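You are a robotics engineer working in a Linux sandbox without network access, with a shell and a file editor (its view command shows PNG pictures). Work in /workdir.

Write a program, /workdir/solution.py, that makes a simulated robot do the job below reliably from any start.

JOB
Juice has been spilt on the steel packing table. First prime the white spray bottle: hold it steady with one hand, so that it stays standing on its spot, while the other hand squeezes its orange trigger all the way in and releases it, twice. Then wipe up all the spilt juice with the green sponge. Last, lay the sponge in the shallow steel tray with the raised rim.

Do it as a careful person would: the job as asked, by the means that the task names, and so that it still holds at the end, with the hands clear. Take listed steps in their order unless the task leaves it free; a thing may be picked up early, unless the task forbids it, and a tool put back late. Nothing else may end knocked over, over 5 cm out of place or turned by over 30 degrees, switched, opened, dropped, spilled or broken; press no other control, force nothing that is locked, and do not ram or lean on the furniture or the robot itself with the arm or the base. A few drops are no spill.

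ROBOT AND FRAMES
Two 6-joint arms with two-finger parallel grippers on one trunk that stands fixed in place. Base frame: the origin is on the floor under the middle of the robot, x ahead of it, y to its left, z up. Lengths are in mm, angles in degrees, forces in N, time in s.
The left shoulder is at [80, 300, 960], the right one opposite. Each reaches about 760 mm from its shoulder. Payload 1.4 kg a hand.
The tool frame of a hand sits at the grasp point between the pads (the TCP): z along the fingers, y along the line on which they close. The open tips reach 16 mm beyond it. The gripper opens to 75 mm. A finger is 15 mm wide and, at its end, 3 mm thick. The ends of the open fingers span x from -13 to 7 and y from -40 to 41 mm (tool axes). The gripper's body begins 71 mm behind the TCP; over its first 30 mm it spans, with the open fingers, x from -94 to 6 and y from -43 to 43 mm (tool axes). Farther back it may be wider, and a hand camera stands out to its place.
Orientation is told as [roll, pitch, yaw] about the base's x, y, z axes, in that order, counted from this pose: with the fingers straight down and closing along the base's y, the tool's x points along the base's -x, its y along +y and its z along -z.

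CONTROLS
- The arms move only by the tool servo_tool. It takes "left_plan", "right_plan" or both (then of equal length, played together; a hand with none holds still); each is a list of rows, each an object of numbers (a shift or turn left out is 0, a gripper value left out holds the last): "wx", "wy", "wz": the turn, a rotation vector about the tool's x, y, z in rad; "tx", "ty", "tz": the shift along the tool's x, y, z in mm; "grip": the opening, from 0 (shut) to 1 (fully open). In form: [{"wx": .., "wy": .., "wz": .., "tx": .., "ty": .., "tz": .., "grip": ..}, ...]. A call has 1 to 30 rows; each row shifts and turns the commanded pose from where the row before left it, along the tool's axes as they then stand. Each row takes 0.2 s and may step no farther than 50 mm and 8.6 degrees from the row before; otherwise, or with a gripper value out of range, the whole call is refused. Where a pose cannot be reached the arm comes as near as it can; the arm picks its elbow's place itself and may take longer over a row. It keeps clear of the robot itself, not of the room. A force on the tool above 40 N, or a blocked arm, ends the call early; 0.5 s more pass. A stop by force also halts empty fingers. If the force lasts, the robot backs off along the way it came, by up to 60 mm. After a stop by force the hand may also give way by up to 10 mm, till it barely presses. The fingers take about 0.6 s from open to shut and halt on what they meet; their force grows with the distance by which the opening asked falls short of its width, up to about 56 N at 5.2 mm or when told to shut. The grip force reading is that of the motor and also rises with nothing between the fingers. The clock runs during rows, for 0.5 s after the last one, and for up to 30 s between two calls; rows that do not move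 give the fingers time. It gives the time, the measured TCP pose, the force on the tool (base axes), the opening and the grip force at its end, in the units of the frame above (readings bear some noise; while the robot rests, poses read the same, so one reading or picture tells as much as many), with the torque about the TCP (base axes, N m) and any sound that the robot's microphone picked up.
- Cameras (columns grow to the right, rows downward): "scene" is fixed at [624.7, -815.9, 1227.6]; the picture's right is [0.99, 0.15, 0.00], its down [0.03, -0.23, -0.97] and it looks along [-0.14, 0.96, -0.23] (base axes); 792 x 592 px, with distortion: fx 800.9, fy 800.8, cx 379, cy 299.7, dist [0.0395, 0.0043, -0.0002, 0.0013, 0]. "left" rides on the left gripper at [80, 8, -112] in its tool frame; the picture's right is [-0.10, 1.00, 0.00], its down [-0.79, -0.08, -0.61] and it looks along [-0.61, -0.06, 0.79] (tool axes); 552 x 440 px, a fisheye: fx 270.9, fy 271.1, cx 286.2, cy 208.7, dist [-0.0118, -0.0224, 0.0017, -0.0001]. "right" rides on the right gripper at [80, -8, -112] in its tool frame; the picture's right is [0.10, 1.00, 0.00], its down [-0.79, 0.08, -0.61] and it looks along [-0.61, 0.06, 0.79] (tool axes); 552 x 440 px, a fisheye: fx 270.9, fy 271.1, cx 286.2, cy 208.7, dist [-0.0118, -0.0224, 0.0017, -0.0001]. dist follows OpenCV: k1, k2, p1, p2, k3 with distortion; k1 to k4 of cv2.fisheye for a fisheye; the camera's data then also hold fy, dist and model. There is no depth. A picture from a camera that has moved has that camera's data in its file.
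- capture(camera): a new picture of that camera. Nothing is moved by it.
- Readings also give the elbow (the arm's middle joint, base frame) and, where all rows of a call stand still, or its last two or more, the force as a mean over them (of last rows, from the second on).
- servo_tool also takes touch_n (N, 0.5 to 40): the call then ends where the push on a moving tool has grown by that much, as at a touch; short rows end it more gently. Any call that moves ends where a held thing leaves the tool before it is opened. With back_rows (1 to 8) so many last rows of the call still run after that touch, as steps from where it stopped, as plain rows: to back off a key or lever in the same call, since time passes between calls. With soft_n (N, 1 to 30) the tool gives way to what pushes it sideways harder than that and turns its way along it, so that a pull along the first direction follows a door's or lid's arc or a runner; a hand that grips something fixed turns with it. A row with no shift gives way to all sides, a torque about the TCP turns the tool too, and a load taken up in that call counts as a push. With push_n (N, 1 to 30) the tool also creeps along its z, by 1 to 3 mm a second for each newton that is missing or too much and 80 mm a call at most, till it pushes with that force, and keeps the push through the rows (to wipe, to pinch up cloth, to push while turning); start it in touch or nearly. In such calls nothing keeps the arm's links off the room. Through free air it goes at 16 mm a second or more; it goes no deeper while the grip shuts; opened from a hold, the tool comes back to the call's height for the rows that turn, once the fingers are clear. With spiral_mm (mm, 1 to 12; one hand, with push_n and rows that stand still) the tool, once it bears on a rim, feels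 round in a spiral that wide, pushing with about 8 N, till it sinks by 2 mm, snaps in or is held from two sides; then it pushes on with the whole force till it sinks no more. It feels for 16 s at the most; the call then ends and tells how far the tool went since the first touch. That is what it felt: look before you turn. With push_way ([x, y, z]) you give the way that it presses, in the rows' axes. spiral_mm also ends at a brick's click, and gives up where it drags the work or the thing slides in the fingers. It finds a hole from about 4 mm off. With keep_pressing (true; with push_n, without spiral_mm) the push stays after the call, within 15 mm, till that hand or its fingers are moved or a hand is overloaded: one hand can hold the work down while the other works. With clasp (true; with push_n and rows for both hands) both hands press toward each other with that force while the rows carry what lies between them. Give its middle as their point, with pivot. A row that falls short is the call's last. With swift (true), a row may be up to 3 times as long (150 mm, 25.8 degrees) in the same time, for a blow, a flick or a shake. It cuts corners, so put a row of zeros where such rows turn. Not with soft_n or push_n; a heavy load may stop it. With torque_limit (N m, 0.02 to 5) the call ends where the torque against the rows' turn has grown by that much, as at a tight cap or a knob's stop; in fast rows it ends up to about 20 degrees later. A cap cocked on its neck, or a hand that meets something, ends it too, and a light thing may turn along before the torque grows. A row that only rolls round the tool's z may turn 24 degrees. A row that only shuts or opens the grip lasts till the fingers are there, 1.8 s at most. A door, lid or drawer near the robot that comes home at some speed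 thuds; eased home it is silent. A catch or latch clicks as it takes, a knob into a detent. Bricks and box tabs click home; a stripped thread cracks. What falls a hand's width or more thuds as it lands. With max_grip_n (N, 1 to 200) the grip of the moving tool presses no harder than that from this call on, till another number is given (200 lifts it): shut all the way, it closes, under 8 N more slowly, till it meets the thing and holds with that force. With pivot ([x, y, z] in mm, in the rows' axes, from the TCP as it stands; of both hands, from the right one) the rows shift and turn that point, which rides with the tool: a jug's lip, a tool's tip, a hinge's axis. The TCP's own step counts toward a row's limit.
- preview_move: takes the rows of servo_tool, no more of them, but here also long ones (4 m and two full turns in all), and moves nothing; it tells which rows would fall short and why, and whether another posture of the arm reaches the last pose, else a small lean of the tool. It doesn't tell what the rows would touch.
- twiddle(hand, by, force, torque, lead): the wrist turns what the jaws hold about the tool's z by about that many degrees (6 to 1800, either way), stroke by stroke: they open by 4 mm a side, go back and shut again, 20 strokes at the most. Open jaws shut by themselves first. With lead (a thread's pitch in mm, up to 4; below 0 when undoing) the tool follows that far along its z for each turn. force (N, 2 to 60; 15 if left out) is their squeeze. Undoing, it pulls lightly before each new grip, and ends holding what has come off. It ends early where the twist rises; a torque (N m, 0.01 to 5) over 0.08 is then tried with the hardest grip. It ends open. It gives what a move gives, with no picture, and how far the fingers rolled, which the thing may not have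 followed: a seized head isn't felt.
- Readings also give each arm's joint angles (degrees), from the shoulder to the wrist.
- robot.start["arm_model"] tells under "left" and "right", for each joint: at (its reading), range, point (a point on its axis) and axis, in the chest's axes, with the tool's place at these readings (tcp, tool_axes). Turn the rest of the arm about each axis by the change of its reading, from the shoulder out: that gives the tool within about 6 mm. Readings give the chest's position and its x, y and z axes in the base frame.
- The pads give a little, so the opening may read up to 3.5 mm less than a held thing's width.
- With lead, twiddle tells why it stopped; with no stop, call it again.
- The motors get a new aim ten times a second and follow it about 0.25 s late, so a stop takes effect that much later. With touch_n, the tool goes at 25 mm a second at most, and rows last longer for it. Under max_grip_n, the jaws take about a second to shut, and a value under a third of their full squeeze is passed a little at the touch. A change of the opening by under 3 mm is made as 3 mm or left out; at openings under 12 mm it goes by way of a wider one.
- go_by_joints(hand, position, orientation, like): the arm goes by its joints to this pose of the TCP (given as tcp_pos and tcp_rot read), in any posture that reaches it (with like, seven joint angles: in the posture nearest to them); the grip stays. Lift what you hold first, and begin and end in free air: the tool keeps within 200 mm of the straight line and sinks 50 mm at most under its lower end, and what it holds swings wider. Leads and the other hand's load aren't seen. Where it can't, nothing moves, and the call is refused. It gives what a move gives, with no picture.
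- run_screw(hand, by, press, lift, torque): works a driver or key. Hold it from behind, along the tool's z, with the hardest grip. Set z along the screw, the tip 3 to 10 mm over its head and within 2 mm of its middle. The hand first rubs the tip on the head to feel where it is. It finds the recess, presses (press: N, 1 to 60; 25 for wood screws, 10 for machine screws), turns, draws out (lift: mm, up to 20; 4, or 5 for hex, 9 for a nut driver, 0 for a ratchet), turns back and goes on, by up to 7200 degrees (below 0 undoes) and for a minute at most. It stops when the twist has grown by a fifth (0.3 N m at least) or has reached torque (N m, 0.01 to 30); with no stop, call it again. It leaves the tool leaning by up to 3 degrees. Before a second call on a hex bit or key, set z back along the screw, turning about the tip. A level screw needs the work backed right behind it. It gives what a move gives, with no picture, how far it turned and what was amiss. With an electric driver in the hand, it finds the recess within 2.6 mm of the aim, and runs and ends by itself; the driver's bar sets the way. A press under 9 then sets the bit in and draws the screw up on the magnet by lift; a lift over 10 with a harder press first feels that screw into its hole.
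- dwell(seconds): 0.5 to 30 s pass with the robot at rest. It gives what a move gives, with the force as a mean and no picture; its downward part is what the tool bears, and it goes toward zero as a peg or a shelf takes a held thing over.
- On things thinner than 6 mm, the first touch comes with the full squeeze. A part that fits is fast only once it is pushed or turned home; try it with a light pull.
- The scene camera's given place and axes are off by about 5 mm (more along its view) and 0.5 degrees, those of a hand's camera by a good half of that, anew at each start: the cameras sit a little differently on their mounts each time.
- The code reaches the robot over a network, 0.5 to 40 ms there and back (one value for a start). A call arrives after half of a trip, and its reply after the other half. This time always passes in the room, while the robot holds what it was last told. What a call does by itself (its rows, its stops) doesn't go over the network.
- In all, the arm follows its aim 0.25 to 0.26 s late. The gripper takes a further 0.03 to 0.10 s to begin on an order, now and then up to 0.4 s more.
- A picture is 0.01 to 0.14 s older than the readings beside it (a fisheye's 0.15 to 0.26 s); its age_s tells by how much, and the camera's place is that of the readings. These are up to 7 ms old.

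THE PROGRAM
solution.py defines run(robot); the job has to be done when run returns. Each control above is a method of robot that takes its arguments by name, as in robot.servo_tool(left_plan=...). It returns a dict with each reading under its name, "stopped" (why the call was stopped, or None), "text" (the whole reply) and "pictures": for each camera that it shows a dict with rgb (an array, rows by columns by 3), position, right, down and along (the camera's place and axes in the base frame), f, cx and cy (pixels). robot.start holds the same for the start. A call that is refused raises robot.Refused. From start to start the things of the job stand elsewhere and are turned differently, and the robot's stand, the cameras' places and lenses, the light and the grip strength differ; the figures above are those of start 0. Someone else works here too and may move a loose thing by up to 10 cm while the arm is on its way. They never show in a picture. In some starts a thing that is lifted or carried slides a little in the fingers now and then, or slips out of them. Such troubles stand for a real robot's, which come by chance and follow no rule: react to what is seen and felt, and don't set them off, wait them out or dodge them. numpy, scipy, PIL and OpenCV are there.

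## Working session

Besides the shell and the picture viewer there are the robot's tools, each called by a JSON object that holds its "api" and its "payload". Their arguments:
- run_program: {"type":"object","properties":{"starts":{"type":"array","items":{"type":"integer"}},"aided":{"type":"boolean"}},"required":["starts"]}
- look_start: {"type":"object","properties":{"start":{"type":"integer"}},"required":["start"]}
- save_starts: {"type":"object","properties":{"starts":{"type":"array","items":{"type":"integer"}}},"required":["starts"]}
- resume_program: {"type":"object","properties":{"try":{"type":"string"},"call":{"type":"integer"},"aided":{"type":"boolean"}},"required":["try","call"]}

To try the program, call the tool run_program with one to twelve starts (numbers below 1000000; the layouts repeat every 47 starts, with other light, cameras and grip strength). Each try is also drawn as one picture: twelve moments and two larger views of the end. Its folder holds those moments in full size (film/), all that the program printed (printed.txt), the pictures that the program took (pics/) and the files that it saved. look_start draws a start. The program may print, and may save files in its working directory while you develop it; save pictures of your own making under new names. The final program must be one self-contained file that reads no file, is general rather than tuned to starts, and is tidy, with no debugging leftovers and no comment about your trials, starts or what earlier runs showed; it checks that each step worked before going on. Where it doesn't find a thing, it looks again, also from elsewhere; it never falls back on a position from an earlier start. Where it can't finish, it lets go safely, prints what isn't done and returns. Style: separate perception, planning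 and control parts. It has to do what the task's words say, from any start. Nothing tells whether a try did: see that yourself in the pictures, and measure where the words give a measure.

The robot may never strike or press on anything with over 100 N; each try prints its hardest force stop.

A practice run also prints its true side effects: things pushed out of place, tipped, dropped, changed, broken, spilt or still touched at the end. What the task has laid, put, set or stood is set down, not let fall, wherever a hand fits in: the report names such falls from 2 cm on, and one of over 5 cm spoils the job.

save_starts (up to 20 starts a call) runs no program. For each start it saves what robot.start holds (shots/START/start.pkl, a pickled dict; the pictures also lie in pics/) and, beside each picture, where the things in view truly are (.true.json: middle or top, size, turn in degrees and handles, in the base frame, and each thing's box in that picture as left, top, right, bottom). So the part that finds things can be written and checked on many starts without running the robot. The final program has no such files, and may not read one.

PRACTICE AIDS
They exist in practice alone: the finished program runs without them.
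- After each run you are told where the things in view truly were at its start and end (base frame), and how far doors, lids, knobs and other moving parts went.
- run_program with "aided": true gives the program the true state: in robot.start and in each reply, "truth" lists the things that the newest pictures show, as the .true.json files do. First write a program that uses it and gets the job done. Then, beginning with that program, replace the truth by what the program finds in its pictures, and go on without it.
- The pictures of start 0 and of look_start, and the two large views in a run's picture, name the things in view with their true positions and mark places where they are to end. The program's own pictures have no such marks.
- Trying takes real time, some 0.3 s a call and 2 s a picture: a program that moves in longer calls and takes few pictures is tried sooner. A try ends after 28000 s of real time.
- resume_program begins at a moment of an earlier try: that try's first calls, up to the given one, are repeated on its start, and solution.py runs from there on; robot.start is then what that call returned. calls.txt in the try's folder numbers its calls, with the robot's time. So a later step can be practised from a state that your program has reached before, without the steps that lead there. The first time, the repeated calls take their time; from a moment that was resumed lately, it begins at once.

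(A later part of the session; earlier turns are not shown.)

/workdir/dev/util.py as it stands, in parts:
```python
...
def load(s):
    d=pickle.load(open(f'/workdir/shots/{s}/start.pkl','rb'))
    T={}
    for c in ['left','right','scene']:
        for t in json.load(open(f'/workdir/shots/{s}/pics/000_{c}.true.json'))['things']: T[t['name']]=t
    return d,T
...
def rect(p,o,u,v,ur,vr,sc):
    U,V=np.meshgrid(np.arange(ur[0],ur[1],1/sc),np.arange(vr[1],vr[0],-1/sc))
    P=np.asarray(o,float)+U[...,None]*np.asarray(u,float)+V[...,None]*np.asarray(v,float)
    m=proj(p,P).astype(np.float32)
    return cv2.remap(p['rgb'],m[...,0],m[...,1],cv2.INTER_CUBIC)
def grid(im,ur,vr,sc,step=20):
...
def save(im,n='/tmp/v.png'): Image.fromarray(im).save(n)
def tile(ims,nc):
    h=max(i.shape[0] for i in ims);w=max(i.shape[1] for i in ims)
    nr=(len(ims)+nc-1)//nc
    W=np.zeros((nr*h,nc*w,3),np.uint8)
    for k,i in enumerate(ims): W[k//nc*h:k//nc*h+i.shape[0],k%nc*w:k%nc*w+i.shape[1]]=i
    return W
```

View /tmp/v.png

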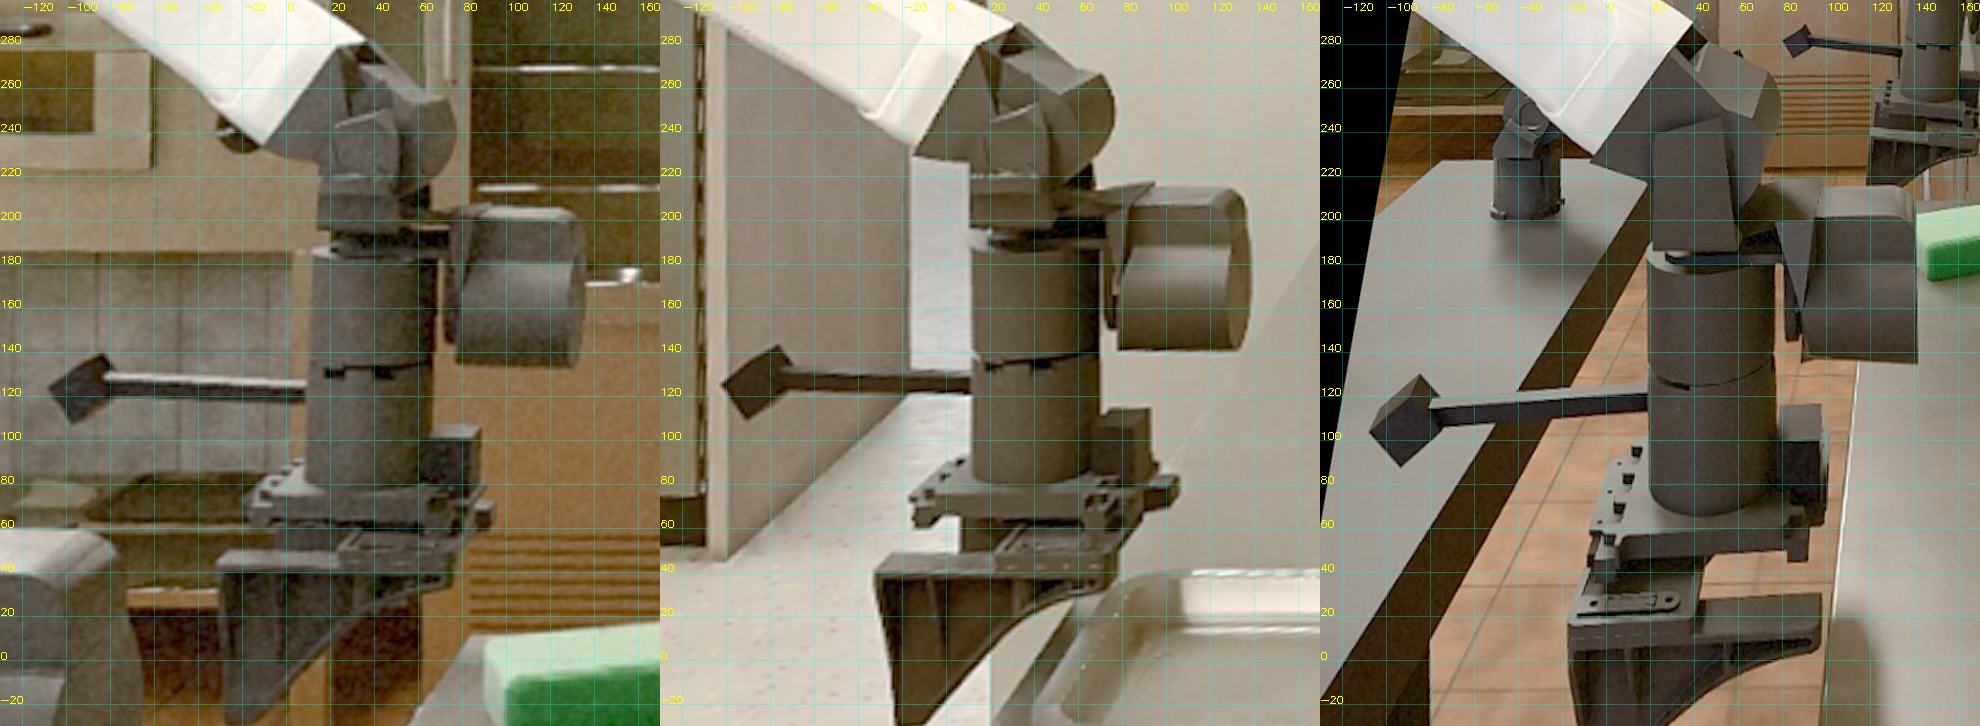

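```bash
mkdir -p /workdir/src; cd /workdir/src; cat > a_geometry.py <<'E'
import math

import cv2
import numpy as np
from scipy import ndimage
from scipy.spatial.transform import Rotation

# =============================================================================
# GEOMETRY: poses and the arms' kinematics (mm; poses are 4 x 4 matrices)
# =============================================================================

UP = np.array([0.0, 0.0, 1.0])
HANDS = ("left", "right")
SIDE = {"left": 1.0, "right": -1.0}
OTHER = {"left": "right", "right": "left"}
FINGERS_DOWN = np.diag([-1.0, 1.0, -1.0])
FULL_OPENING = 75.0

TURRET_X, TURRET_Y, SHOULDER_Z, SHOULDER_OUT = 60.0, 300.0, 960.0, 20.0
UPPER_ARM, FOREARM, WRIST_LINK = 264.0, math.hypot(245.0, 60.0), 74.0
FOREARM_CRANK = math.atan2(60.0, 245.0)
WRIST_IN_TOOL = np.array([-44.0, 0.0, -166.5])
JOINT_LOW = np.radians([-148.0, -88.0, 2.0, -88.0, 2.0, -118.0])
JOINT_HIGH = np.radians([173.0, 118.0, 175.0, 88.0, 178.0, 118.0])


def pose(rotation=None, position=(0.0, 0.0, 0.0)):
    result = np.eye(4)
    if rotation is not None:
        result[:3, :3] = rotation
    result[:3, 3] = position
    return result


def shift(x=0.0, y=0.0, z=0.0):
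    return pose(None, (x, y, z))


def inverse(frame):
    return pose(frame[:3, :3].T, -frame[:3, :3].T @ frame[:3, 3])


def apply(frame, points):
    return np.asarray(points, float) @ frame[:3, :3].T + frame[:3, 3]


def turn(vector):
    return Rotation.from_rotvec(vector).as_matrix()


def turn_vector(rotation):
    return Rotation.from_matrix(rotation).as_rotvec()


def unit(vector):
    vector = np.asarray(vector, float)
    return vector / np.maximum(np.linalg.norm(vector, axis=-1, keepdims=True), 1e-9)


def wrap(degrees, period=360.0):
    return (degrees + period / 2) % period - period / 2


def upright(x, y, z, yaw):
    """The pose of a thing that stands at x, y, z with its x axis at the bearing yaw."""
    return pose(turn(UP * math.radians(yaw)), (x, y, z))


def bearing(vector):
    return math.degrees(math.atan2(vector[1], vector[0]))


def aim(azimuth, dip, roll=0.0):
    """Tool axes with the fingers toward azimuth, dip degrees below level, the camera beneath."""
    a, d, r = math.radians(azimuth), math.radians(dip), math.radians(roll)
    z = np.array([math.cos(a) * math.cos(d), math.sin(a) * math.cos(d), -math.sin(d)])
    y = np.array([-math.sin(a), math.cos(a), 0.0])
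    x = np.array([-math.cos(a) * math.sin(d), -math.sin(a) * math.sin(d), -math.cos(d)])
    return np.column_stack([x * math.cos(r) + y * math.sin(r), y * math.cos(r) - x * math.sin(r), z])


def gap(first, second):
    """How far two poses are apart, in mm and in degrees."""
    cosine = (np.trace(first[:3, :3].T @ second[:3, :3]) - 1) / 2
    return np.linalg.norm(first[:3, 3] - second[:3, 3]), math.degrees(math.acos(np.clip(cosine, -1, 1)))


def between(first, second, share):
    rotation = first[:3, :3] @ turn(share * turn_vector(first[:3, :3].T @ second[:3, :3]))
    return pose(rotation, first[:3, 3] + share * (second[:3, 3] - first[:3, 3]))


def straight(first, second, step=30.0, step_degrees=7.0):
    """Evenly spaced poses after first, up to second."""
    distance, angle = gap(first, second)
    count = max(1, math.ceil(max(distance / step, angle / step_degrees)))
    return [between(first, second, (i + 1) / count) for i in range(count)]


def forward(hand, joints):
    """Tool poses and the points shoulder, elbow, wrist bend and wrist motor for joints (..., 6)."""
    side = SIDE[hand]
    q = np.moveaxis(np.asarray(joints, float), -1, 0)[..., None]
    azimuth = -side * q[0]
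    out = np.concatenate([np.cos(azimuth), np.sin(azimuth), 0 * azimuth], -1)
    across = np.concatenate([-np.sin(azimuth), np.cos(azimuth), 0 * azimuth], -1)

    def leaning(angle):
        return np.sin(angle) * out + np.cos(angle) * UP

    shoulder = np.array([TURRET_X, side * TURRET_Y, SHOULDER_Z]) + SHOULDER_OUT * out
    elbow = shoulder + UPPER_ARM * leaning(q[1])
    bend = elbow + FOREARM * leaning(q[1] + q[2] - FOREARM_CRANK)
    link, back = leaning(q[1] + q[2] + q[3]), leaning(q[1] + q[2] + q[3] - math.pi / 2)
    wrist = bend + WRIST_LINK * link
    swing, roll = side * (q[4] - math.pi / 2), -side * q[5]
    z = np.cos(swing) * link + np.sin(swing) * across
    level_y = np.cos(swing) * across - np.sin(swing) * link
    x = -np.cos(roll) * back + np.sin(roll) * level_y
    y = np.cos(roll) * level_y + np.sin(roll) * back
    tool = np.zeros(wrist.shape[:-1] + (4, 4))
    tool[..., :3, :3] = np.stack([x, y, z], -1)
    tool[..., :3, 3] = wrist - tool[..., :3, :3] @ WRIST_IN_TOOL
    tool[..., 3, 3] = 1.0
    return tool, np.stack([shoulder, elbow, bend, wrist + 62.0 * back], -2)


def solve(hand, tool):
    """Elbow-up joints for tool poses (..., 4, 4), the reach to spare (mm) and the
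    least distance to a joint's limit (degrees)."""
    side = SIDE[hand]
    x, z = tool[..., :3, 0], tool[..., :3, 2]
    wrist = tool[..., :3, 3] + tool[..., :3, :3] @ WRIST_IN_TOOL - [TURRET_X, side * TURRET_Y, SHOULDER_Z]
    azimuth = np.arctan2(wrist[..., 1], wrist[..., 0])
    cos, sin = np.cos(azimuth), np.sin(azimuth)
    pitch = (np.arctan2(z[..., 0] * cos + z[..., 1] * sin, z[..., 2]) + 1.0) % (2 * math.pi) - 1.0
    swing = np.arcsin(np.clip(z[..., 1] * cos - z[..., 0] * sin, -1, 1))
    x_out, x_across = x[..., 0] * cos + x[..., 1] * sin, x[..., 1] * cos - x[..., 0] * sin
    x_link = x_out * np.sin(pitch) + x[..., 2] * np.cos(pitch)
    roll = np.arctan2(x_across * np.cos(swing) - x_link * np.sin(swing),
                      x_out * np.cos(pitch) - x[..., 2] * np.sin(pitch))
    out = np.hypot(wrist[..., 0], wrist[..., 1]) - SHOULDER_OUT - WRIST_LINK * np.sin(pitch)
    high = wrist[..., 2] - WRIST_LINK * np.cos(pitch)
    span = np.hypot(out, high)
    fold = np.arccos(np.clip((span ** 2 - UPPER_ARM ** 2 - FOREARM ** 2) / (2 * UPPER_ARM * FOREARM), -1, 1))
    lift = np.arctan2(out, high) - np.arctan2(FOREARM * np.sin(fold), UPPER_ARM + FOREARM * np.cos(fold))
    elbow = fold + FOREARM_CRANK
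    joints = np.stack([-side * azimuth, lift, elbow, pitch - lift - elbow,
                       math.pi / 2 + side * swing, -side * roll], -1)
    room = np.degrees(np.minimum(joints - JOINT_LOW, JOINT_HIGH - joints).min(-1))
    return joints, UPPER_ARM + FOREARM - span, room

E
cat > ../dev/logger.py <<'E'

import pickle as _pickle, time as _time
class _Log:
    def __init__(s, robot):
        s._r = robot; s.start = robot.start; s.Refused = robot.Refused; s.log = [("start", {}, robot.start)]
    def __getattr__(s, name):
        f = getattr(s._r, name)
        def g(**kw):
            r = f(**kw); s.log.append((name, kw, r)); return r
        return g
    def dump(s):
        _pickle.dump([(a, b, dict(c)) for a, b, c in s.log], open("log.pkl", "wb"))
_inner_run = run
def run(robot):
    global _LOG
    _LOG = r = _Log(robot)
    try: _inner_run(r)
    finally:
        r.dump(); print("cpu", round(_time.process_time(), 1), "calls", len(r.log))
E
cat > ../dev/e1.py <<'E'
def rd(r,h): return pose(Rotation.from_euler('xyz',r[h+'_tcp_rot'],degrees=True).as_matrix()@FINGERS_DOWN,r[h+'_tcp_pos'])
def rows(a,ps):
    o=[]
    for p in ps:
        d=inverse(a)@p;w=turn_vector(d[:3,:3]);o.append(dict(zip(['wx','wy','wz','tx','ty','tz'],map(float,[*w,*d[:3,3]]))));a=p
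    return o
def run(robot):
    np.set_printoptions(precision=1,suppress=True,linewidth=200)
    cmd={h:rd(robot.start,h) for h in HANDS}
    def go(h,T,**kw):
        r=robot.servo_tool(**{h+'_plan':rows(cmd[h],straight(cmd[h],T))},**kw);cmd[h]=T
        m=rd(r,h);print(h,r['time_s'],'cmd',T[:3,3],'err',m[:3,3]-T[:3,3],np.degrees(turn_vector(m[:3,:3]@T[:3,:3].T)),'F',r[h+'_ft_force'],r['stopped'],list(r['pictures']),'dq',np.delete(r[h+'_joint angles'],2)-np.degrees(solve(h,T)[0]))
        return r
    for h in HANDS:
        r=go(h,pose(aim(0,75),(cmd[h][0,3],cmd[h][1,3],1020)))
    print(r['text'])
    for i in range(3): go('left',cmd['left'])
    for i in range(5): go('left',shift(y=2)@cmd['left'])
    for i in range(5): go('left',shift(y=-2)@cmd['left'])
    for i in range(4): go('left',shift(z=-3)@cmd['left'])
    for h in HANDS:
        go(h,pose(aim(-30*SIDE[h],65),(400,150*SIDE[h],1150)))
    for c in ['left','right','scene']: r=robot.capture(camera=c)
    print(r['text'],r.keys())
    for d in [740,760,770,775,780,790]:
        T=pose(aim(20,-10),(60+d*math.cos(.349),-300+d*math.sin(.349),1010))
        print(d,solve('right',T)[1:],robot.preview_move(right_plan=rows(cmd['right'],straight(cmd['right'],T)))['text'][:700])
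    robot.servo_tool(left_plan=[{'grip':0}],right_plan=[{'grip':0}])
    for c in ['left','right']: r=robot.capture(camera=c)
    robot.servo_tool(left_plan=[{'grip':1}],right_plan=[{'grip':1}])
    go('left',pose(aim(-15,0),(520,175,1100)))
    go('right',pose(aim(34,0),(560,35,1050)))
    for c in ['left','right','scene']: r=robot.capture(camera=c)
E
cd ..; cat src/a_geometry.py dev/e1.py dev/logger.py > solution.py
python3 -c "
import sys;sys.path.insert(0,'dev')
from solution import *
import util
for s in [0,1,12]:
  d,T=util.load(s)
  for h in HANDS:
    q=np.radians(np.delete(d['arm_model'][h]['at'],2));t,p=forward(h,q);print(gap(t,rd(d,h)),np.degrees(solve(h,t)[0]-q).round(3))
q=np.random.uniform([-1,0,.5,-1,.3,-2],[1,1,2,1,2.8,2],(5,6))
for h in HANDS:
  print(np.abs(solve(h,forward(h,q)[0])[0]-q).max())
  m=d['arm_model'][h];T=pose(np.array(m['tool_axes']).T,m['tcp']);qq=np.insert(q[0],2,0)-np.radians(m['at'])
  for i in range(6,-1,-1):
    R=turn(np.array(m['axis'][i])*qq[i]);p=np.array(m['point'][i]);T=pose(R,p-R@p)@T
  print(gap(shift(z=960)@T,forward(h,q[0])[0]))
"
```

```text
(np.float64(0.15863146852817067), 0.060480711643194504) [ 0. -0. -0.  0.  0.  0.]
(np.float64(0.2221032393762729), 0.019095645256972788) [-0. -0.  0. -0.  0. -0.]
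(np.float64(0.35114200251707395), 0.05480411844113446) [-0. -0.  0. -0.  0. -0.]
(np.float64(0.37817725526777207), 0.05492562463211092) [-0. -0.  0.  0.  0. -0.]
(np.float64(0.2685687913716168), 0.04214334614280923) [-0. -0.  0. -0.  0. -0.]
(np.float64(0.441511240726625), 0.03884923368988639) [ 0.  0.  0. -0.  0.  0.]
2.4424906541753444e-15
(np.float64(0.22357574643238437), 0.6082077014847805)
2.4424906541753444e-15
(np.float64(0.26001504674593146), 0.0)
```

{"api": "run_program", "payload": {"starts": [0], "aided": true}}

```text
start 0: the program ran to its end; ended at 26 s after 39 calls; force stops 0; side effects: none; picture: runs/004_start0/film.png
truly, at the start (base frame, mm): spray bottle middle [696.0, 127.0, 1035.0], turned -60.0 degrees; third spray bottle trigger middle [678.0, 159.0, 1125.0], turned to -0.0 degrees (shut 0.0, open 20.0); sponge middle [480.0, 180.0, 915.0]; shallow steel tray middle [595.0, -175.0, 911.0], turned 1.0 degrees; label scale print button middle [605.0, -438.0, 919.0], slid to -0.0 (shut 0.0, open 3.0); label scale tare button middle [605.0, -472.0, 919.0], slid to -0.0 (shut 0.0, open 3.0); label scale middle [715.0, -380.0, 909.0], turned -90.0 degrees; rye loaf middle [548.0, -650.0, 937.0], turned 20.0 degrees; label scale pan middle [739.0, -380.0, 929.0], slid to 0.2 (shut 0.0, open 9.0)
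truly, at the end (base frame, mm): spray bottle middle [696.0, 127.0, 1035.0], turned -60.0 degrees; third spray bottle trigger middle [678.0, 159.0, 1125.0], turned to -0.0 degrees (shut 0.0, open 20.0); sponge middle [480.0, 180.0, 915.0]; shallow steel tray middle [595.0, -175.0, 911.0], turned 1.0 degrees; bag sealer bar middle [763.0, 73.0, 1019.0], turned to 22.0 degrees (shut 0.0, open 22.0); label scale middle [715.0, -380.0, 909.0], turned -90.0 degrees; label scale pan middle [739.0, -380.0, 929.0], slid to 0.2 (shut 0.0, open 9.0)
truly, parts that move: third spray bottle trigger turns from 0 (shut) to 20 (open) degrees: -0 at the start, -0 to -0 on the way, -0 at the end; label scale print button slides from 0 (shut) to 3 (open) mm: -0 at the start, -0 to -0 on the way, -0 at the end; label scale tare button slides from 0 (shut) to 3 (open) mm: -0 at the start, -0 to -0 on the way, -0 at the end; label scale pan slides from 0 (shut) to 9 (open) mm: 0.2 at the start, 0.2 to 0.2 on the way, 0.2 at the end; bag sealer bar turns from 0 (shut) to 22 (open) degrees: 22 at the start, 22 to 22 on the way, 22 at the end
0.2  0.2 -3.2] [0.1 0.6 0. ] F [2.2, -2.2, 0.7] None [] dq [ 0.   0.4  0.4 -0.2  0.1  0. ]
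left 9.5 cmd [ 306.8  308.8 1020. ] err [ 0.   0.7 -3. ] [ 0.1  0.6 -0.2] F [-0.4, -0.8, -3.5] None [] dq [-0.2  0.5  0.3 -0.2  0.  -0.3]
left 10.2 cmd [ 306.8  306.8 1020. ] err [-0.2  1.9 -2.9] [ 0.1  0.7 -0.2] F [1.1, 1.1, 0.2] None [] dq [-0.3  0.5  0.3 -0.2 -0.1 -0.6]
left 10.9 cmd [ 306.8  304.8 1020. ] err [-0.2  1.8 -3.1] [ 0.   0.7 -0.3] F [-0.7, 0.9, -2.3] None [] dq [-0.4  0.5  0.3 -0.1 -0.2 -0.6]
left 11.7 cmd [ 306.8  302.8 1020. ] err [-0.3  1.8 -3.2] [-0.1  0.7 -0.3] F [0.8, 0.7, -0.8] None [] dq [-0.4  0.5  0.3 -0.1 -0.3 -0.8]
left 12.4 cmd [ 306.8  300.8 1020. ] err [-0.1  1.5 -3.1] [-0.2  0.7 -0.4] F [0.4, 1.3, -2.2] None [] dq [-0.5  0.5  0.3 -0.1 -0.5 -0.7]
left 13.1 cmd [ 306.8  300.8 1017. ] err [0.6 1.  0.1] [-0.2  0.4 -0.4] F [2.6, 0.0, 1.9] None [] dq [-0.4  0.6 -0.5  0.3 -0.5 -0.7]
left 13.8 cmd [ 306.8  300.8 1014. ] err [0.9 0.7 0.7] [-0.3  0.3 -0.4] F [1.6, 1.3, 1.0] None [] dq [-0.3  0.5 -0.5  0.3 -0.5 -0.6]
left 14.5 cmd [ 306.8  300.8 1011. ] err [-0.3  0.7  0. ] [-0.3  0.5 -0.4] F [2.3, 1.0, 2.5] None [] dq [-0.3  0.4 -0.4  0.5 -0.5 -0.5]
left 15.2 cmd [ 306.8  300.8 1008. ] err [0.2 0.8 0.1] [-0.3  0.4 -0.3] F [3.6, -0.6, 2.6] None [] dq [-0.3  0.4 -0.4  0.3 -0.5 -0.5]
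left 17.1 cmd [ 400.  150. 1150.] err [-18.4  29.5 -27.4] [0.4 1.2 6.3] F [-7.1, 3.0, -6.3] None [] dq [ -3.1 -19.5  39.  -18.3   1.3   3. ]
right 19.1 cmd [ 400. -150. 1150.] err [-19.8 -34.2 -27.7] [-0.6  1.6 -6.8] F [-4.8, -0.9, -4.9] None [] dq [ -3.8 -19.8  39.3 -17.9   1.1   2.8]
taken dict_keys(['stopped', 'text', 'taken', 'truth', 'pictures'])
740 (np.float64(37.93859950315658), np.float64(47.78959652060482)) every row is in reach
760 (np.float64(18.050518232147056), np.float64(42.160934424226916)) every row is in reach
770 (np.float64(8.103183032589413), np.float64(32.096210910158256)) every row is in reach
775 (np.float64(3.1287476729384025), np.float64(24.386612381706207)) every row is in reach
780 (np.float64(-1.8461798692862885), np.float64(11.76078511179124)) every row is in reach
790 (np.float64(-11.797455854649229), np.float64(11.76078511179124)) every row is in reach
left 23.9 cmd [ 520.  175. 1100.] err [-24.1  40.7 -26.2] [0.6 1.3 5.2] F [3.0, -1.4, 2.1] None [] dq [-3.6 -5.5  9.6 -2.7  1.6 -0.2]
right 26.4 cmd [ 560.   35. 1050.] err [ -6.4 -51.1 -33.2] [-0.6  2.1 -6.2] F [-2.2, -2.1, 1.3] None [] dq [-3.1 -3.3 11.1 -5.6  3.1  0.7]
cpu 0.9 calls 40
```

```bash
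cd /workdir; ls runs/004_start0 runs/004_start0/pics; head -34 runs/004_start0/printed.txt; python3 -c "
import pickle
L=pickle.load(open('runs/004_start0/log.pkl','rb'))
print(L[20][2]['text'][:900]); print(L[20][2].keys()); print(L[25][2])
from solution import *
print(np.degrees(solve('left',pose(aim(-30,65),(400,150,1150)))[0]))
"; cd dev; python3 -c "
from util import *
fs=sorted(glob.glob('../runs/004_start0/pics/*.png'));print(fs)
save(tile([np.array(Image.open(f).convert('RGB').resize((552,440))) for f in fs if '000' not in f],3))"
```

```text
runs/004_start0:
calls.txt
film
film.png
log.pkl
pics
printed.txt
solution.py

runs/004_start0/pics:
000_left.json
000_left.png
000_right.json
000_right.png
000_scene.json
000_scene.png
025_left.json
025_left.png
026_right.json
026_right.png
027_scene.json
027_scene.png
035_left.json
035_left.png
036_right.json
036_right.png
041_left.json
041_left.png
042_right.json
042_right.png
043_scene.json
043_scene.png
left 1.6 cmd [ 306.8  300.8 1020. ] err [ 0.2  1.  -4.5] [ 0.2  1.  -0.2] F [-0.9, -1.1, -3.5] None [] dq [-0.   0.8  0.3 -0.1  0.  -0.3]
right 3.1 cmd [ 306.8 -301.6 1020. ] err [ 0.5  0.4 -4.1] [-0.2  0.7  0. ] F [0.0, 0.4, -3.3] None [] dq [ 0.3  0.6  0.4 -0.3  0.3  0.2]
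time_s: 3.1
left_tcp_pos: [307.1, 301.5, 1016.2]
left_tcp_rot: [0.1, -14.2, -0.2]
left_ft_force: [1.1, -1.3, -0.9]
left_wrist_torque: [0.0, 0.0, 0.01]
left_width: 75.1
left_finger_force: 0.0
left_joint angles: [-0.3, -8.4, 0.0, 103.3, 70.9, 89.9, -0.5]
left_elbow: [41.9, 300.1, 1220.9]
right_tcp_pos: [307.3, -301.2, 1015.9]
right_tcp_rot: [-0.2, -14.3, 0.1]
right_ft_force: [0.0, 0.4, -3.3]
right_wrist_torque: [-0.01, -0.03, -0.03]
right_width: 75.1
right_finger_force: 0.1
right_joint angles: [-0.1, -8.4, 0.0, 103.4, 70.7, 90.2, -0.2]
right_elbow: [40.9, -300.0, 1221.1]
right joints allow a turn about the tool's z of: [120.0, -120.0]
chest position: [-0.0, 0.1, 959.8]
chest axes: [[1.0, 0.0, 0.0], [0.0, 1.0, 0.0], [0.0, 0.0, 1.0]]
left 3.8 cmd [ 306.8  300.8 1020. ] err [ 0.3  0.7 -3.8] [ 0.1  0.8 -0.2] F [0.7, -0.3, -1.8] None [] dq [-0.1  0.6  0.3 -0.1 -0.1 -0.3]
left 4.5 cmd [ 306.8  300.8 1020. ] err [ 0.3  0.7 -3.8] [ 0.1  0.8 -0.1] F [1.1, -1.1, -0.6] None [] dq [-0.1  0.6  0.3 -0.1 -0.1 -0.3]
left 5.2 cmd [ 306.8  300.8 1020. ] err [ 0.3  0.7 -3.8] [ 0.1  0.8 -0.1] F [1.0, -0.6, -0.9] None [] dq [-0.1  0.6  0.3 -0.1 -0.1 -0.3]
left 6.0 cmd [ 306.8  302.8 1020. ] err [ 0.2  0.9 -3.8] [0.1 0.8 0. ] F [0.6, -0.4, -1.2] None [] dq [-0.1  0.6  0.3 -0.1  0.1 -0.2]
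left 6.7 cmd [ 306.8  304.8 1020. ] err [ 0.2  0.3 -3.7] [0.1 0.8 0. ] F [-0.1, 0.4, -1.3] None [] dq [ 0.   0.6  0.3 -0.1  0.1 -0. ]
left 7.4 cmd [ 306.8  306.8 1020. ] err [ 0.   0.5 -3.7] [0.1 0.8 0. ] F [0.9, -1.0, -2.2] None [] dq [-0.   0.6  0.3 -0.2  0.1 -0.1]
left 8.1 cmd [ 306.8  308.8 1020. ] err [ 0.3  0.9 -3.7] [0.1 0.8 0. ] F [0.5, -0.3, -0.6] None [] dq [-0.1  0.6  0.3 -0.2  0.1 -0.1]
left 8.8 cmd [ 306.8  310.8 1020. ] err [-0.2  0.2 -3.2] [0.1 0.6 0. ] F [2.2, -2.2, 0.7] None [] dq [ 0.   0.4  0.4 -0.2  0.1  0. ]
left 9.5 cmd [ 306.8  308.8 1020. ] err [ 0.   0.7 -3. ] [ 0.1  0.6 -0.2] F [-0.4, -0.8, -3.5] None [] dq [-0.2  0.5  0.3 -0.2  0.  -0.3]
left 10.2 cmd [ 306.8  306.8 1020. ] err [-0.2  1.9 -2.9] [ 0.1  0.7 -0.2] F [1.1, 1.1, 0.2] None [] dq [-0.3  0.5  0.3 -0.2 -0.1 -0.6]
left 10.9 cmd [ 306.8  304.8 1020. ] err [-0.2  1.8 -3.1] [ 0.   0.7 -0.3] F [-0.7, 0.9, -2.3] None [] dq [-0.4  0.5  0.3 -0.1 -0.2 -0.6]
left 11.7 cmd [ 306.8  302.8 1020. ] err [-0.3  1.8 -3.2] [-0.1  0.7 -0.3] F [0.8, 0.7, -0.8] None [] dq [-0.4  0.5  0.3 -0.1 -0.3 -0.8]
time_s: 17.1
left_tcp_pos: [381.6, 179.5, 1122.6]
left_tcp_rot: [-0.2, -23.7, -23.6]
left_ft_force: [-7.1, 3.0, -6.3]
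left_wrist_torque: [0.0, -0.08, -0.01]
left_width: 75.1
left_finger_force: 0.1
left_joint angles: [20.2, 13.0, 0.0, 56.2, 87.1, 88.5, -3.1]
left_elbow: [135.1, 273.0, 1217.0]
left hand out of reach, approached as far as the arm can: row 7 (row 7: joint 4 at its end (1 is at the shoulder); short by 17.0 mm and 2.0 degrees)
right_tcp_pos: [307.3, -301.2, 1016.1]
right_tcp_rot: [-0.2, -14.4, 0.1]
right_ft_force: [0.5, 0.2, -1.2]
right_wrist_torque: [-0.01, -0.03, -0.05]
right_width: 75.1
right_finger_force: 0.1
right_joint angles: [-0.1, -8.5, 0.0, 103.5, 70.7, 90.2, -0.2]
right_elbow: [40.9, -300.0, 1221.1]
left joints allow a turn about the tool's z of: [120.0, -120.0]
chest position: [-0.0, 0.1, 959.8]
chest axes: [[1.0, 0.0, 0.0], [0.0, 1.0, 0.0], [0.0, 0.0, 1.0]]
dict_keys(['stopped', 'text', 'time_s', 'left_tcp_pos', 'left_tcp_rot', 'left_ft_force', 'left_wrist_torque', 'left_width', 'left_finger_force', 'left_joint angles', 'left_elbow', 'left hand out of reach, approached as far as the arm can', 'right_tcp_pos', 'right_tcp_rot', 'right_ft_force', 'right_wrist_torque', 'right_width', 'right_finger_force', 'right_joint angles', 'right_elbow', "left joints allow a turn about the tool's z of", 'chest position', 'chest axes', 'truth', 'pictures'])
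{'stopped': None, 'text': 'every row is in reach', 'every row is in reach': '', 'truth': [{'name': 'spray bottle', 'centre': [696.0, 127.0, 1035.0], 'size': [111.0, 58.0, 270.0], 'yaw': -60.0, 'tilt': 0, 'foot_top_z': [900.0, 1170.0]}, {'name': 'third spray bottle trigger', 'centre': [678.0, 159.0, 1125.0], 'handles': [[674.0, 165.0, 1120.0]], 'moves': 'turns', 'axis': [-0.87, -0.49, 0.0], 'pivot': [680.0, 155.0, 1148.0], 'now': -0.0, 'shut_open': [0.0, 20.0]}, {'name': 'sponge', 'centre': [480.0, 180.0, 915.0], 'corners': [[511.0, 221.0, 917.0], [430.0, 192.0, 917.0], [449.0, 139.0, 917.0], [530.0, 168.0, 917.0]], 'top_z': 930.0}, {'name': 'shallow steel tray', 'centre': [595.0, -175.0, 911.0], 'size': [200.0, 150.0, 22.0], 'yaw': 1.0, 'tilt': 0, 'foot_top_z': [900.0, 922.0]}, {'name': 'label scale print button', 'centre': [605.0, -438.0, 919.0], 'handles': [[605.0, -438.0, 922.0]], 'moves': 'slides', 'axis': [0.0, 0.0, -1.0], 'now': -0.0, 'shut_open': [0.0, 3.0]}, {'name': 'bag sealer bar', 'centre': [763.0, 73.0, 1019.0], 'handles': [[763.0, 222.0, 1100.0]], 'moves': 'turns', 'axis': [1.0, 0.0, 0.0], 'pivot': [763.0, -105.0, 942.0], 'now': 22.0, 'shut_open': [0.0, 22.0]}, {'name': 'label scale tare button', 'centre': [605.0, -472.0, 919.0], 'handles': [[605.0, -472.0, 922.0]], 'moves': 'slides', 'axis': [0.0, 0.0, -1.0], 'now': -0.0, 'shut_open': [0.0, 3.0]}, {'name': 'label scale', 'centre': [715.0, -380.0, 909.0], 'size': [220.0, 265.0, 18.0], 'yaw': -90.0, 'tilt': 0, 'foot_top_z': [900.0, 917.0]}], 'pictures': {}}
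[ 23.25373386  32.52585579  17.23983536 105.38644515  87.1543182
  -6.11923359]
['../runs/004_start0/pics/000_left.png', '../runs/004_start0/pics/000_right.png', '../runs/004_start0/pics/000_scene.png', '../runs/004_start0/pics/025_left.png', '../runs/004_start0/pics/026_right.png', '../runs/004_start0/pics/027_scene.png', '../runs/004_start0/pics/035_left.png', '../runs/004_start0/pics/036_right.png', '../runs/004_start0/pics/041_left.png', '../runs/004_start0/pics/042_right.png', '../runs/004_start0/pics/043_scene.png']
```

View /tmp/v.png

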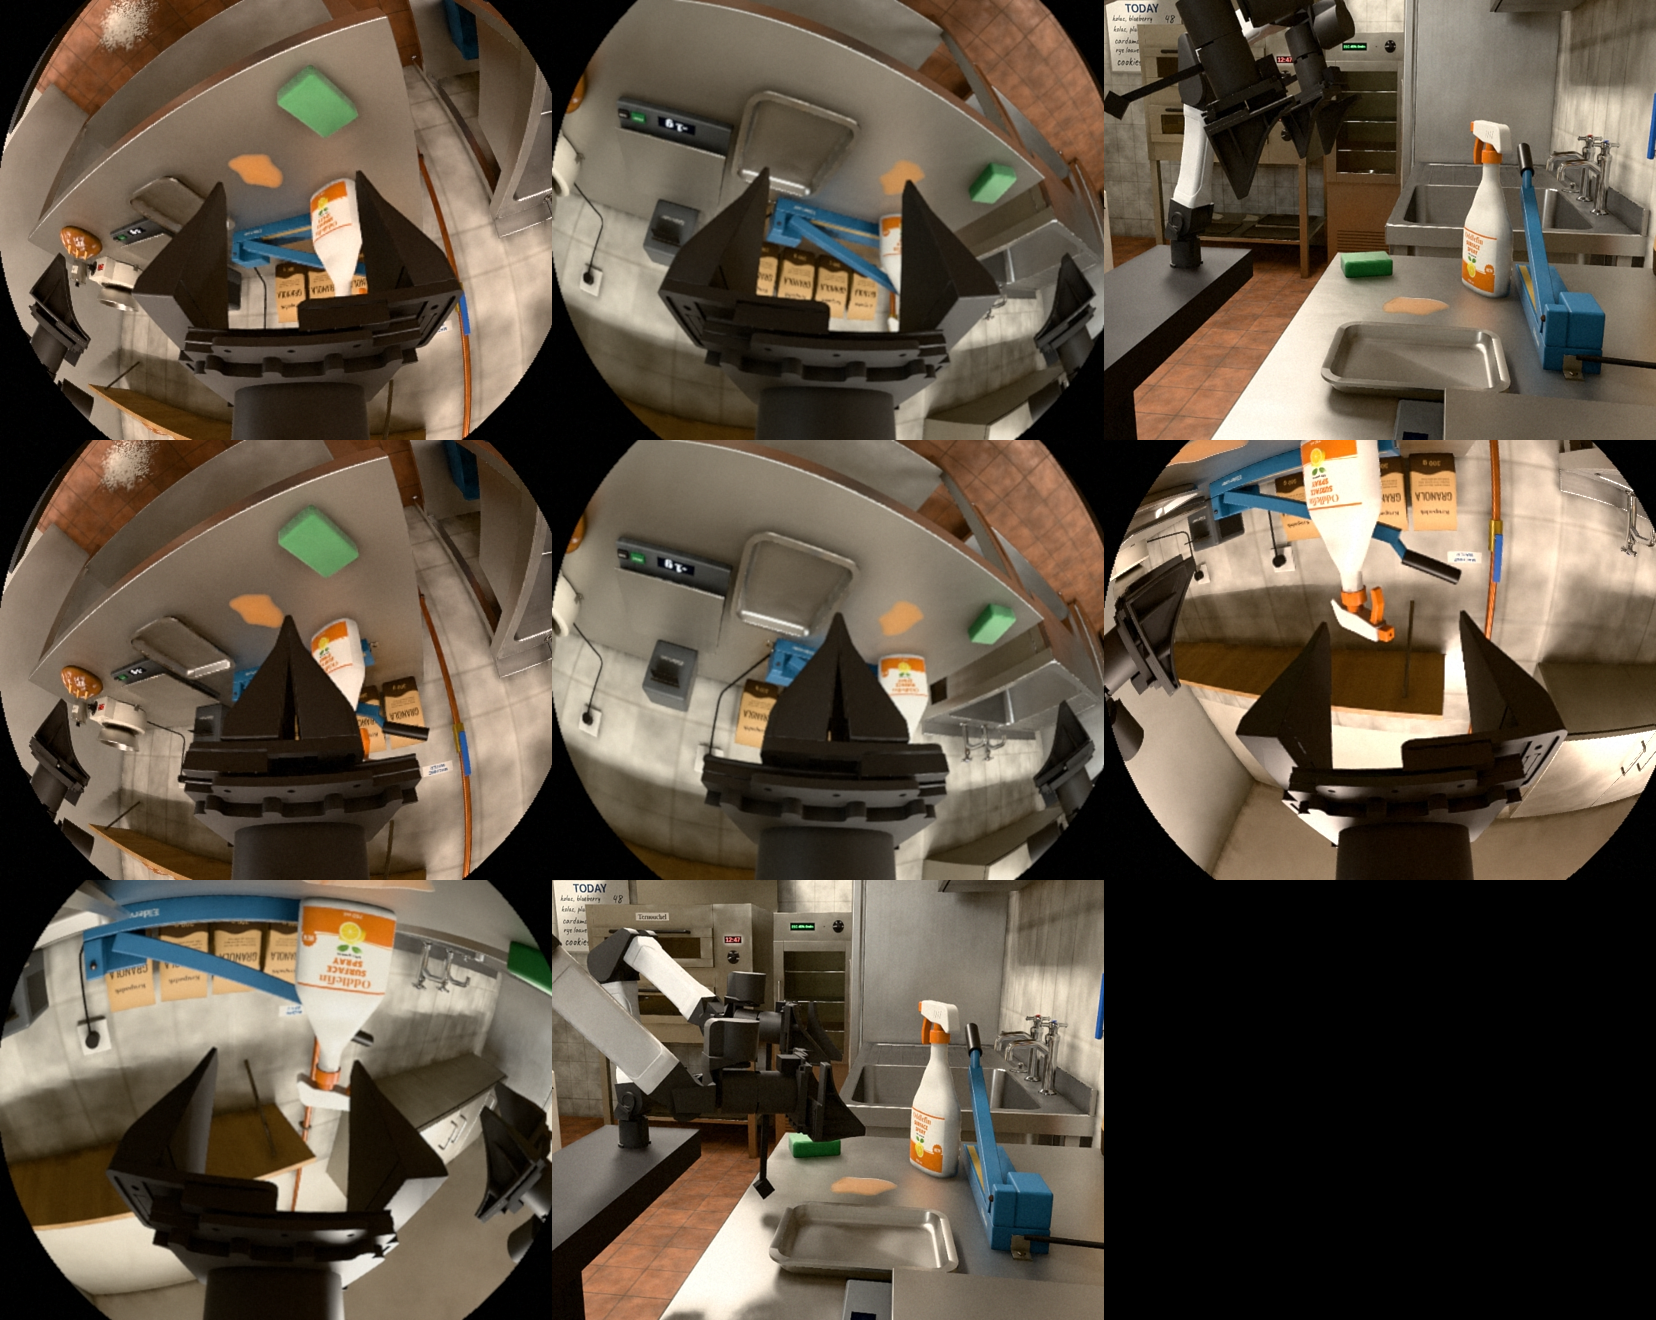

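```bash
cd /workdir/dev; python3 -c "
from util import *
ims=[]
for s in [30,14]:
    d,T=load(s);c=T['sponge']['centre'];o=[c[0]+283,c[1]-107,900]
    ur=(-260,220);vr=(-40,240)
    ims.append(grid(rect(d['pictures']['scene'],o,[0,1,0],[0,0,1],ur,vr,2),ur,vr,2,20))
for s in [19,31]:
    d,T=load(s);c=T['sponge']['centre'];o=[c[0]+283,c[1]-107,935]
    ur=(-340,220);vr=(-100,100)
    ims.append(grid(rect(d['pictures']['scene'],o,[0,1,0],[-1,0,0],ur,vr,1.7),ur,vr,1.7,20))
A=np.vstack([tile(ims[:2],2)[:,:1900],tile(ims[2:],2)[:,:1900]])
ims=[]
for s in [19,2,30]:
    d,T=load(s);t=T['shallow steel tray'];a=np.radians(t['yaw'])
    ur=(-120,120);vr=(-95,95)
    ims.append(grid(rect(d['pictures']['scene'],t['centre'][:2]+[922],[np.cos(a),np.sin(a),0],[-np.sin(a),np.cos(a),0],ur,vr,2.64),ur,vr,2.64,20))
save(np.vstack([A,tile(ims,3)[:,:1900]]))
"
```

```text
(no output)
```

View /tmp/v.png

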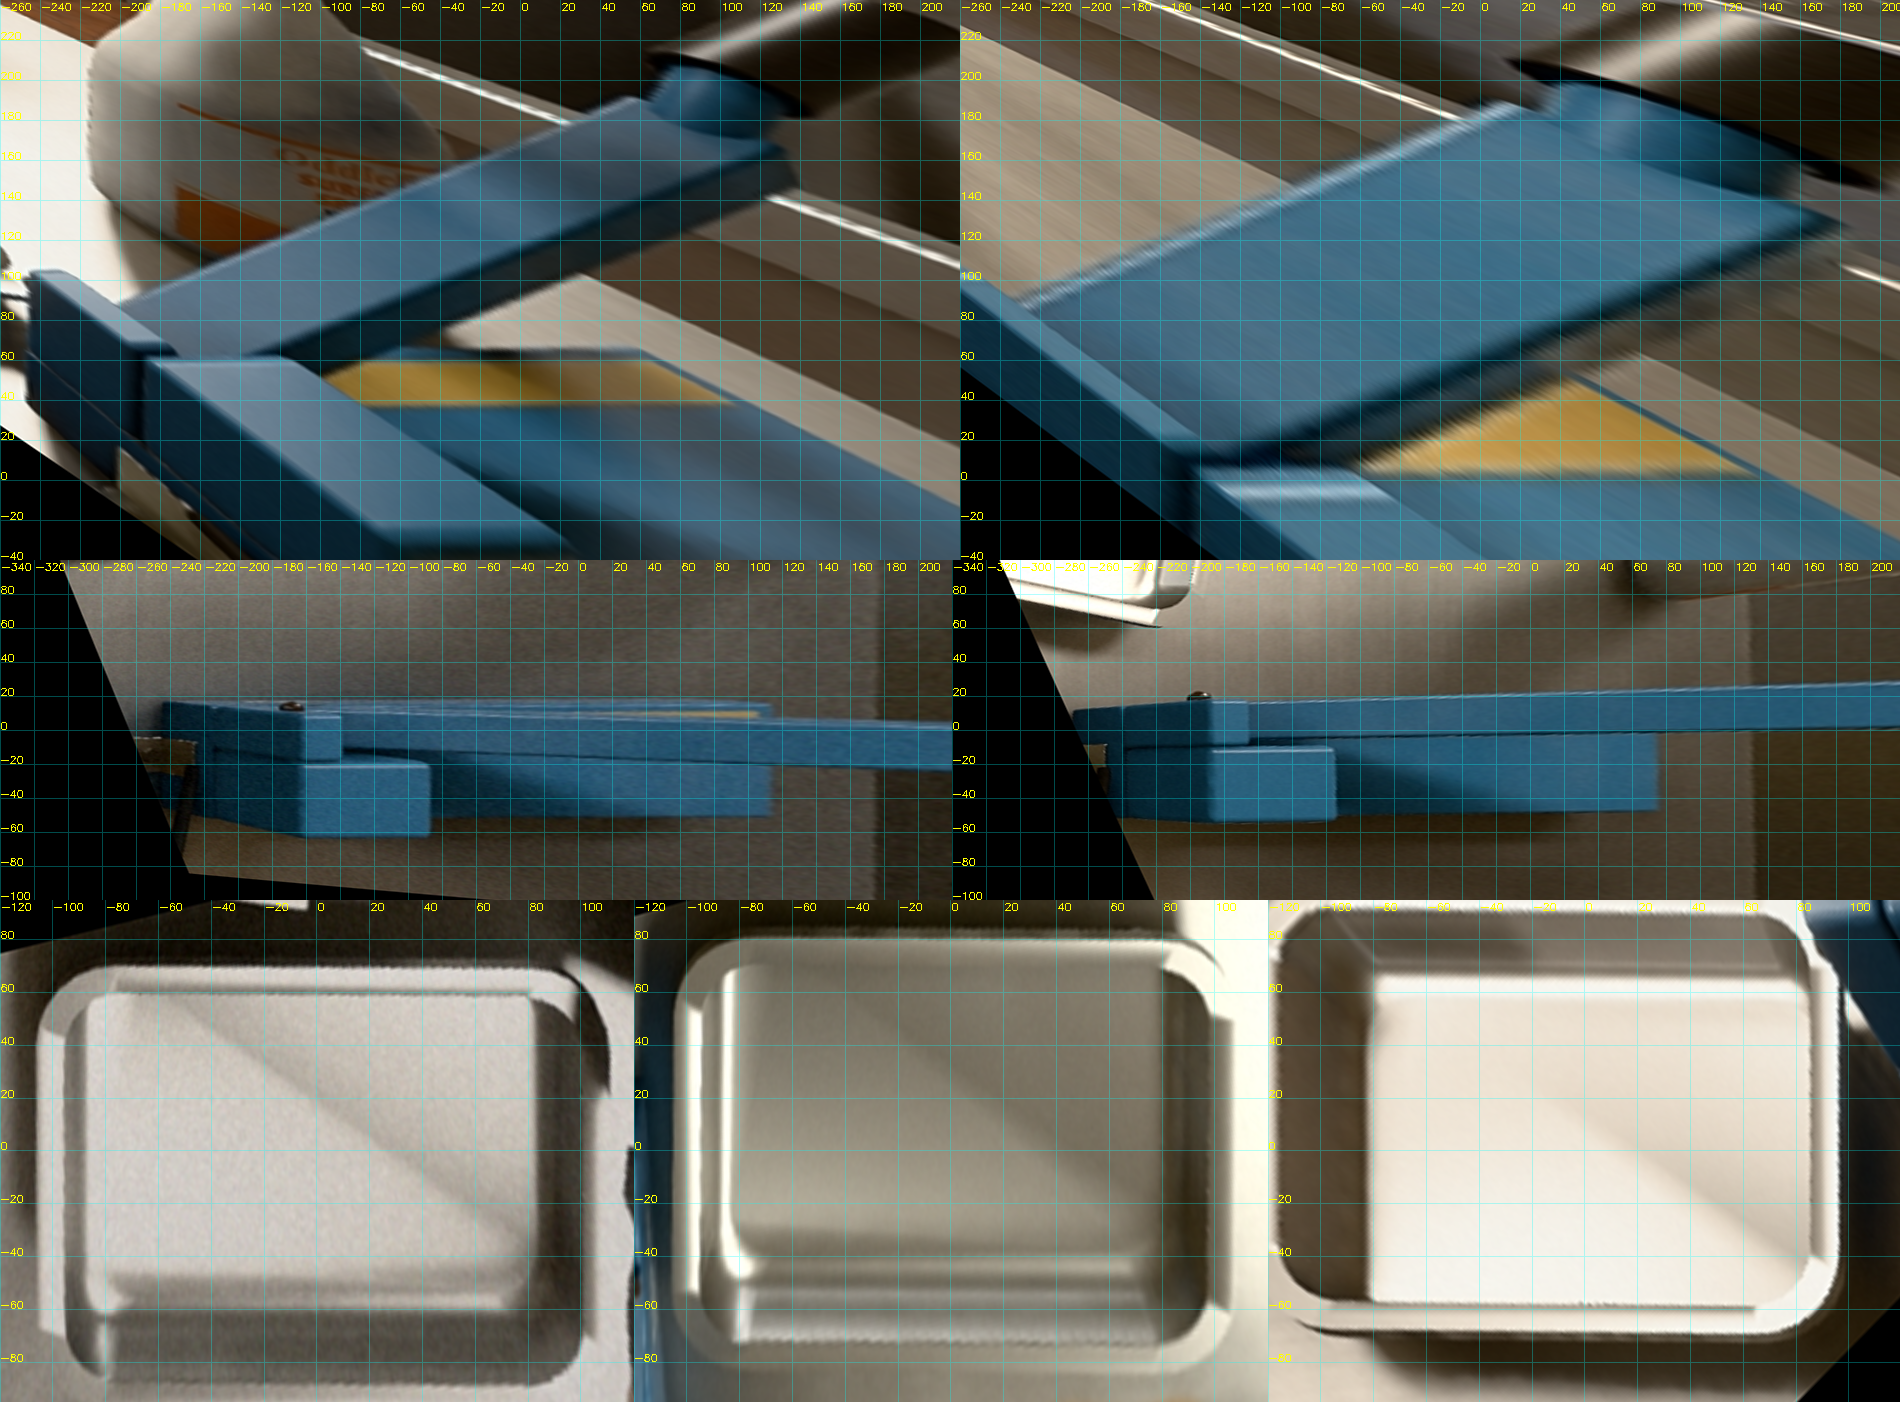

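```bash
cd /workdir/dev; python3 -c "
import sys;sys.path.insert(0,'..')
from util import *
from solution import *
L=pickle.load(open('../runs/004_start0/log.pkl','rb'))
last=None;P=[]
for n,k,r in L:
    if 'left_tcp_pos' in r: last=r
    if n=='capture': P.append((k['camera'],r['pictures'][k['camera']],last))
ims=[]
for i,y in [(5,-37.5),(5,37.5),(6,37.5)]:
    h,p,r=P[i];T=rd(r,h)
    C=inverse(T)@pose(np.array([p['right'],p['down'],p['along']]).T,p['position']);print(C.round(4))
    ur=(-80,30);vr=(-20,100)
    ims.append(grid((255*(rect(p,apply(T,[0,y,0]),T[:3,2],-T[:3,0],ur,vr,4)/255.)**.5).astype(np.uint8),ur,vr,4,10))
h,p,r=P[5];T=rd(r,h);ur=(-70,70);vr=(-90,30)
ims.append(grid((255*(rect(p,apply(T,[4,0,0]),T[:3,1],T[:3,2],ur,vr,4)/255.)**.5).astype(np.uint8),ur,vr,4,10))
A=np.hstack(ims)
ims=[]
for i in [5,6]:
    h,p,r=P[i];ur=(-260,210);vr=(-40,260)
    ims.append(grid(rect(p,[750,73,900],[0,1,0],[0,0,1],ur,vr,2),ur,vr,2,20))
save(np.vstack([A,np.hstack(ims)]))
for s in [0,1,2,3,4,5]:
    d,_=load(s)
    for h in HANDS:
        p=d['pictures'][h];C=inverse(rd(d,h))@pose(np.array([p['right'],p['down'],p['along']]).T,p['position']);print(s,C[:3,3].round(1),C[:3,2].round(3),p['f'],p['cx'],p['cy'],p['dist'],p['rgb'].shape)
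"
```

```text
[[-9.720000e-02 -7.862000e-01 -6.105000e-01  7.913740e+01]
 [ 9.953000e-01 -7.820000e-02 -5.780000e-02  7.670800e+00]
 [-2.400000e-03 -6.132000e-01  7.900000e-01 -1.118712e+02]
 [ 0.000000e+00  0.000000e+00  0.000000e+00  1.000000e+00]]
[[-9.720000e-02 -7.862000e-01 -6.105000e-01  7.913740e+01]
 [ 9.953000e-01 -7.820000e-02 -5.780000e-02  7.670800e+00]
 [-2.400000e-03 -6.132000e-01  7.900000e-01 -1.118712e+02]
 [ 0.000000e+00  0.000000e+00  0.000000e+00  1.000000e+00]]
[[ 9.910000e-02 -7.865000e-01 -6.097000e-01  8.061500e+01]
 [ 9.951000e-01  7.780000e-02  6.140000e-02 -8.269000e+00]
 [-9.000000e-04 -6.128000e-01  7.903000e-01 -1.112625e+02]
 [ 0.000000e+00  0.000000e+00  0.000000e+00  1.000000e+00]]
0 [  79.5    7.8 -112.1] [-0.61 -0.06  0.79] 270.9 286.2 208.7 [-0.0118 -0.0224  0.0017 -0.0001] (440, 552, 3)
0 [  80.7   -8.5 -111.2] [-0.611  0.06   0.79 ] 270.9 286.2 208.7 [-0.0118 -0.0224  0.0017 -0.0001] (440, 552, 3)
1 [  79.2    7.8 -112.2] [-0.607 -0.06   0.792] 270.9 286.2 208.7 [-0.0118 -0.0224  0.0017 -0.0001] (440, 552, 3)
1 [  80.5   -8.6 -110.8] [-0.608  0.058  0.792] 270.9 286.2 208.7 [-0.0118 -0.0224  0.0017 -0.0001] (440, 552, 3)
2 [  79.     7.9 -111.8] [-0.609 -0.061  0.791] 270.9 286.2 208.7 [-0.0118 -0.0224  0.0017 -0.0001] (440, 552, 3)
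2 [  80.5   -8.7 -111.4] [-0.609  0.059  0.791] 270.9 286.2 208.7 [-0.0118 -0.0224  0.0017 -0.0001] (440, 552, 3)
3 [  79.5    7.7 -112.1] [-0.609 -0.059  0.791] 270.9 286.2 208.7 [-0.0118 -0.0224  0.0017 -0.0001] (440, 552, 3)
3 [  80.8   -8.5 -111.2] [-0.609  0.06   0.791] 270.9 286.2 208.7 [-0.0118 -0.0224  0.0017 -0.0001] (440, 552, 3)
4 [  79.3    7.9 -112.1] [-0.609 -0.06   0.791] 270.9 286.2 208.7 [-0.0118 -0.0224  0.0017 -0.0001] (440, 552, 3)
4 [  80.5   -8.9 -111. ] [-0.611  0.062  0.79 ] 270.9 286.2 208.7 [-0.0118 -0.0224  0.0017 -0.0001] (440, 552, 3)
5 [  79.6    7.5 -111.8] [-0.608 -0.059  0.791] 270.9 286.2 208.7 [-0.0118 -0.0224  0.0017 -0.0001] (440, 552, 3)
5 [  80.5   -8.5 -111. ] [-0.609  0.06   0.791] 270.9 286.2 208.7 [-0.0118 -0.0224  0.0017 -0.0001] (440, 552, 3)
```

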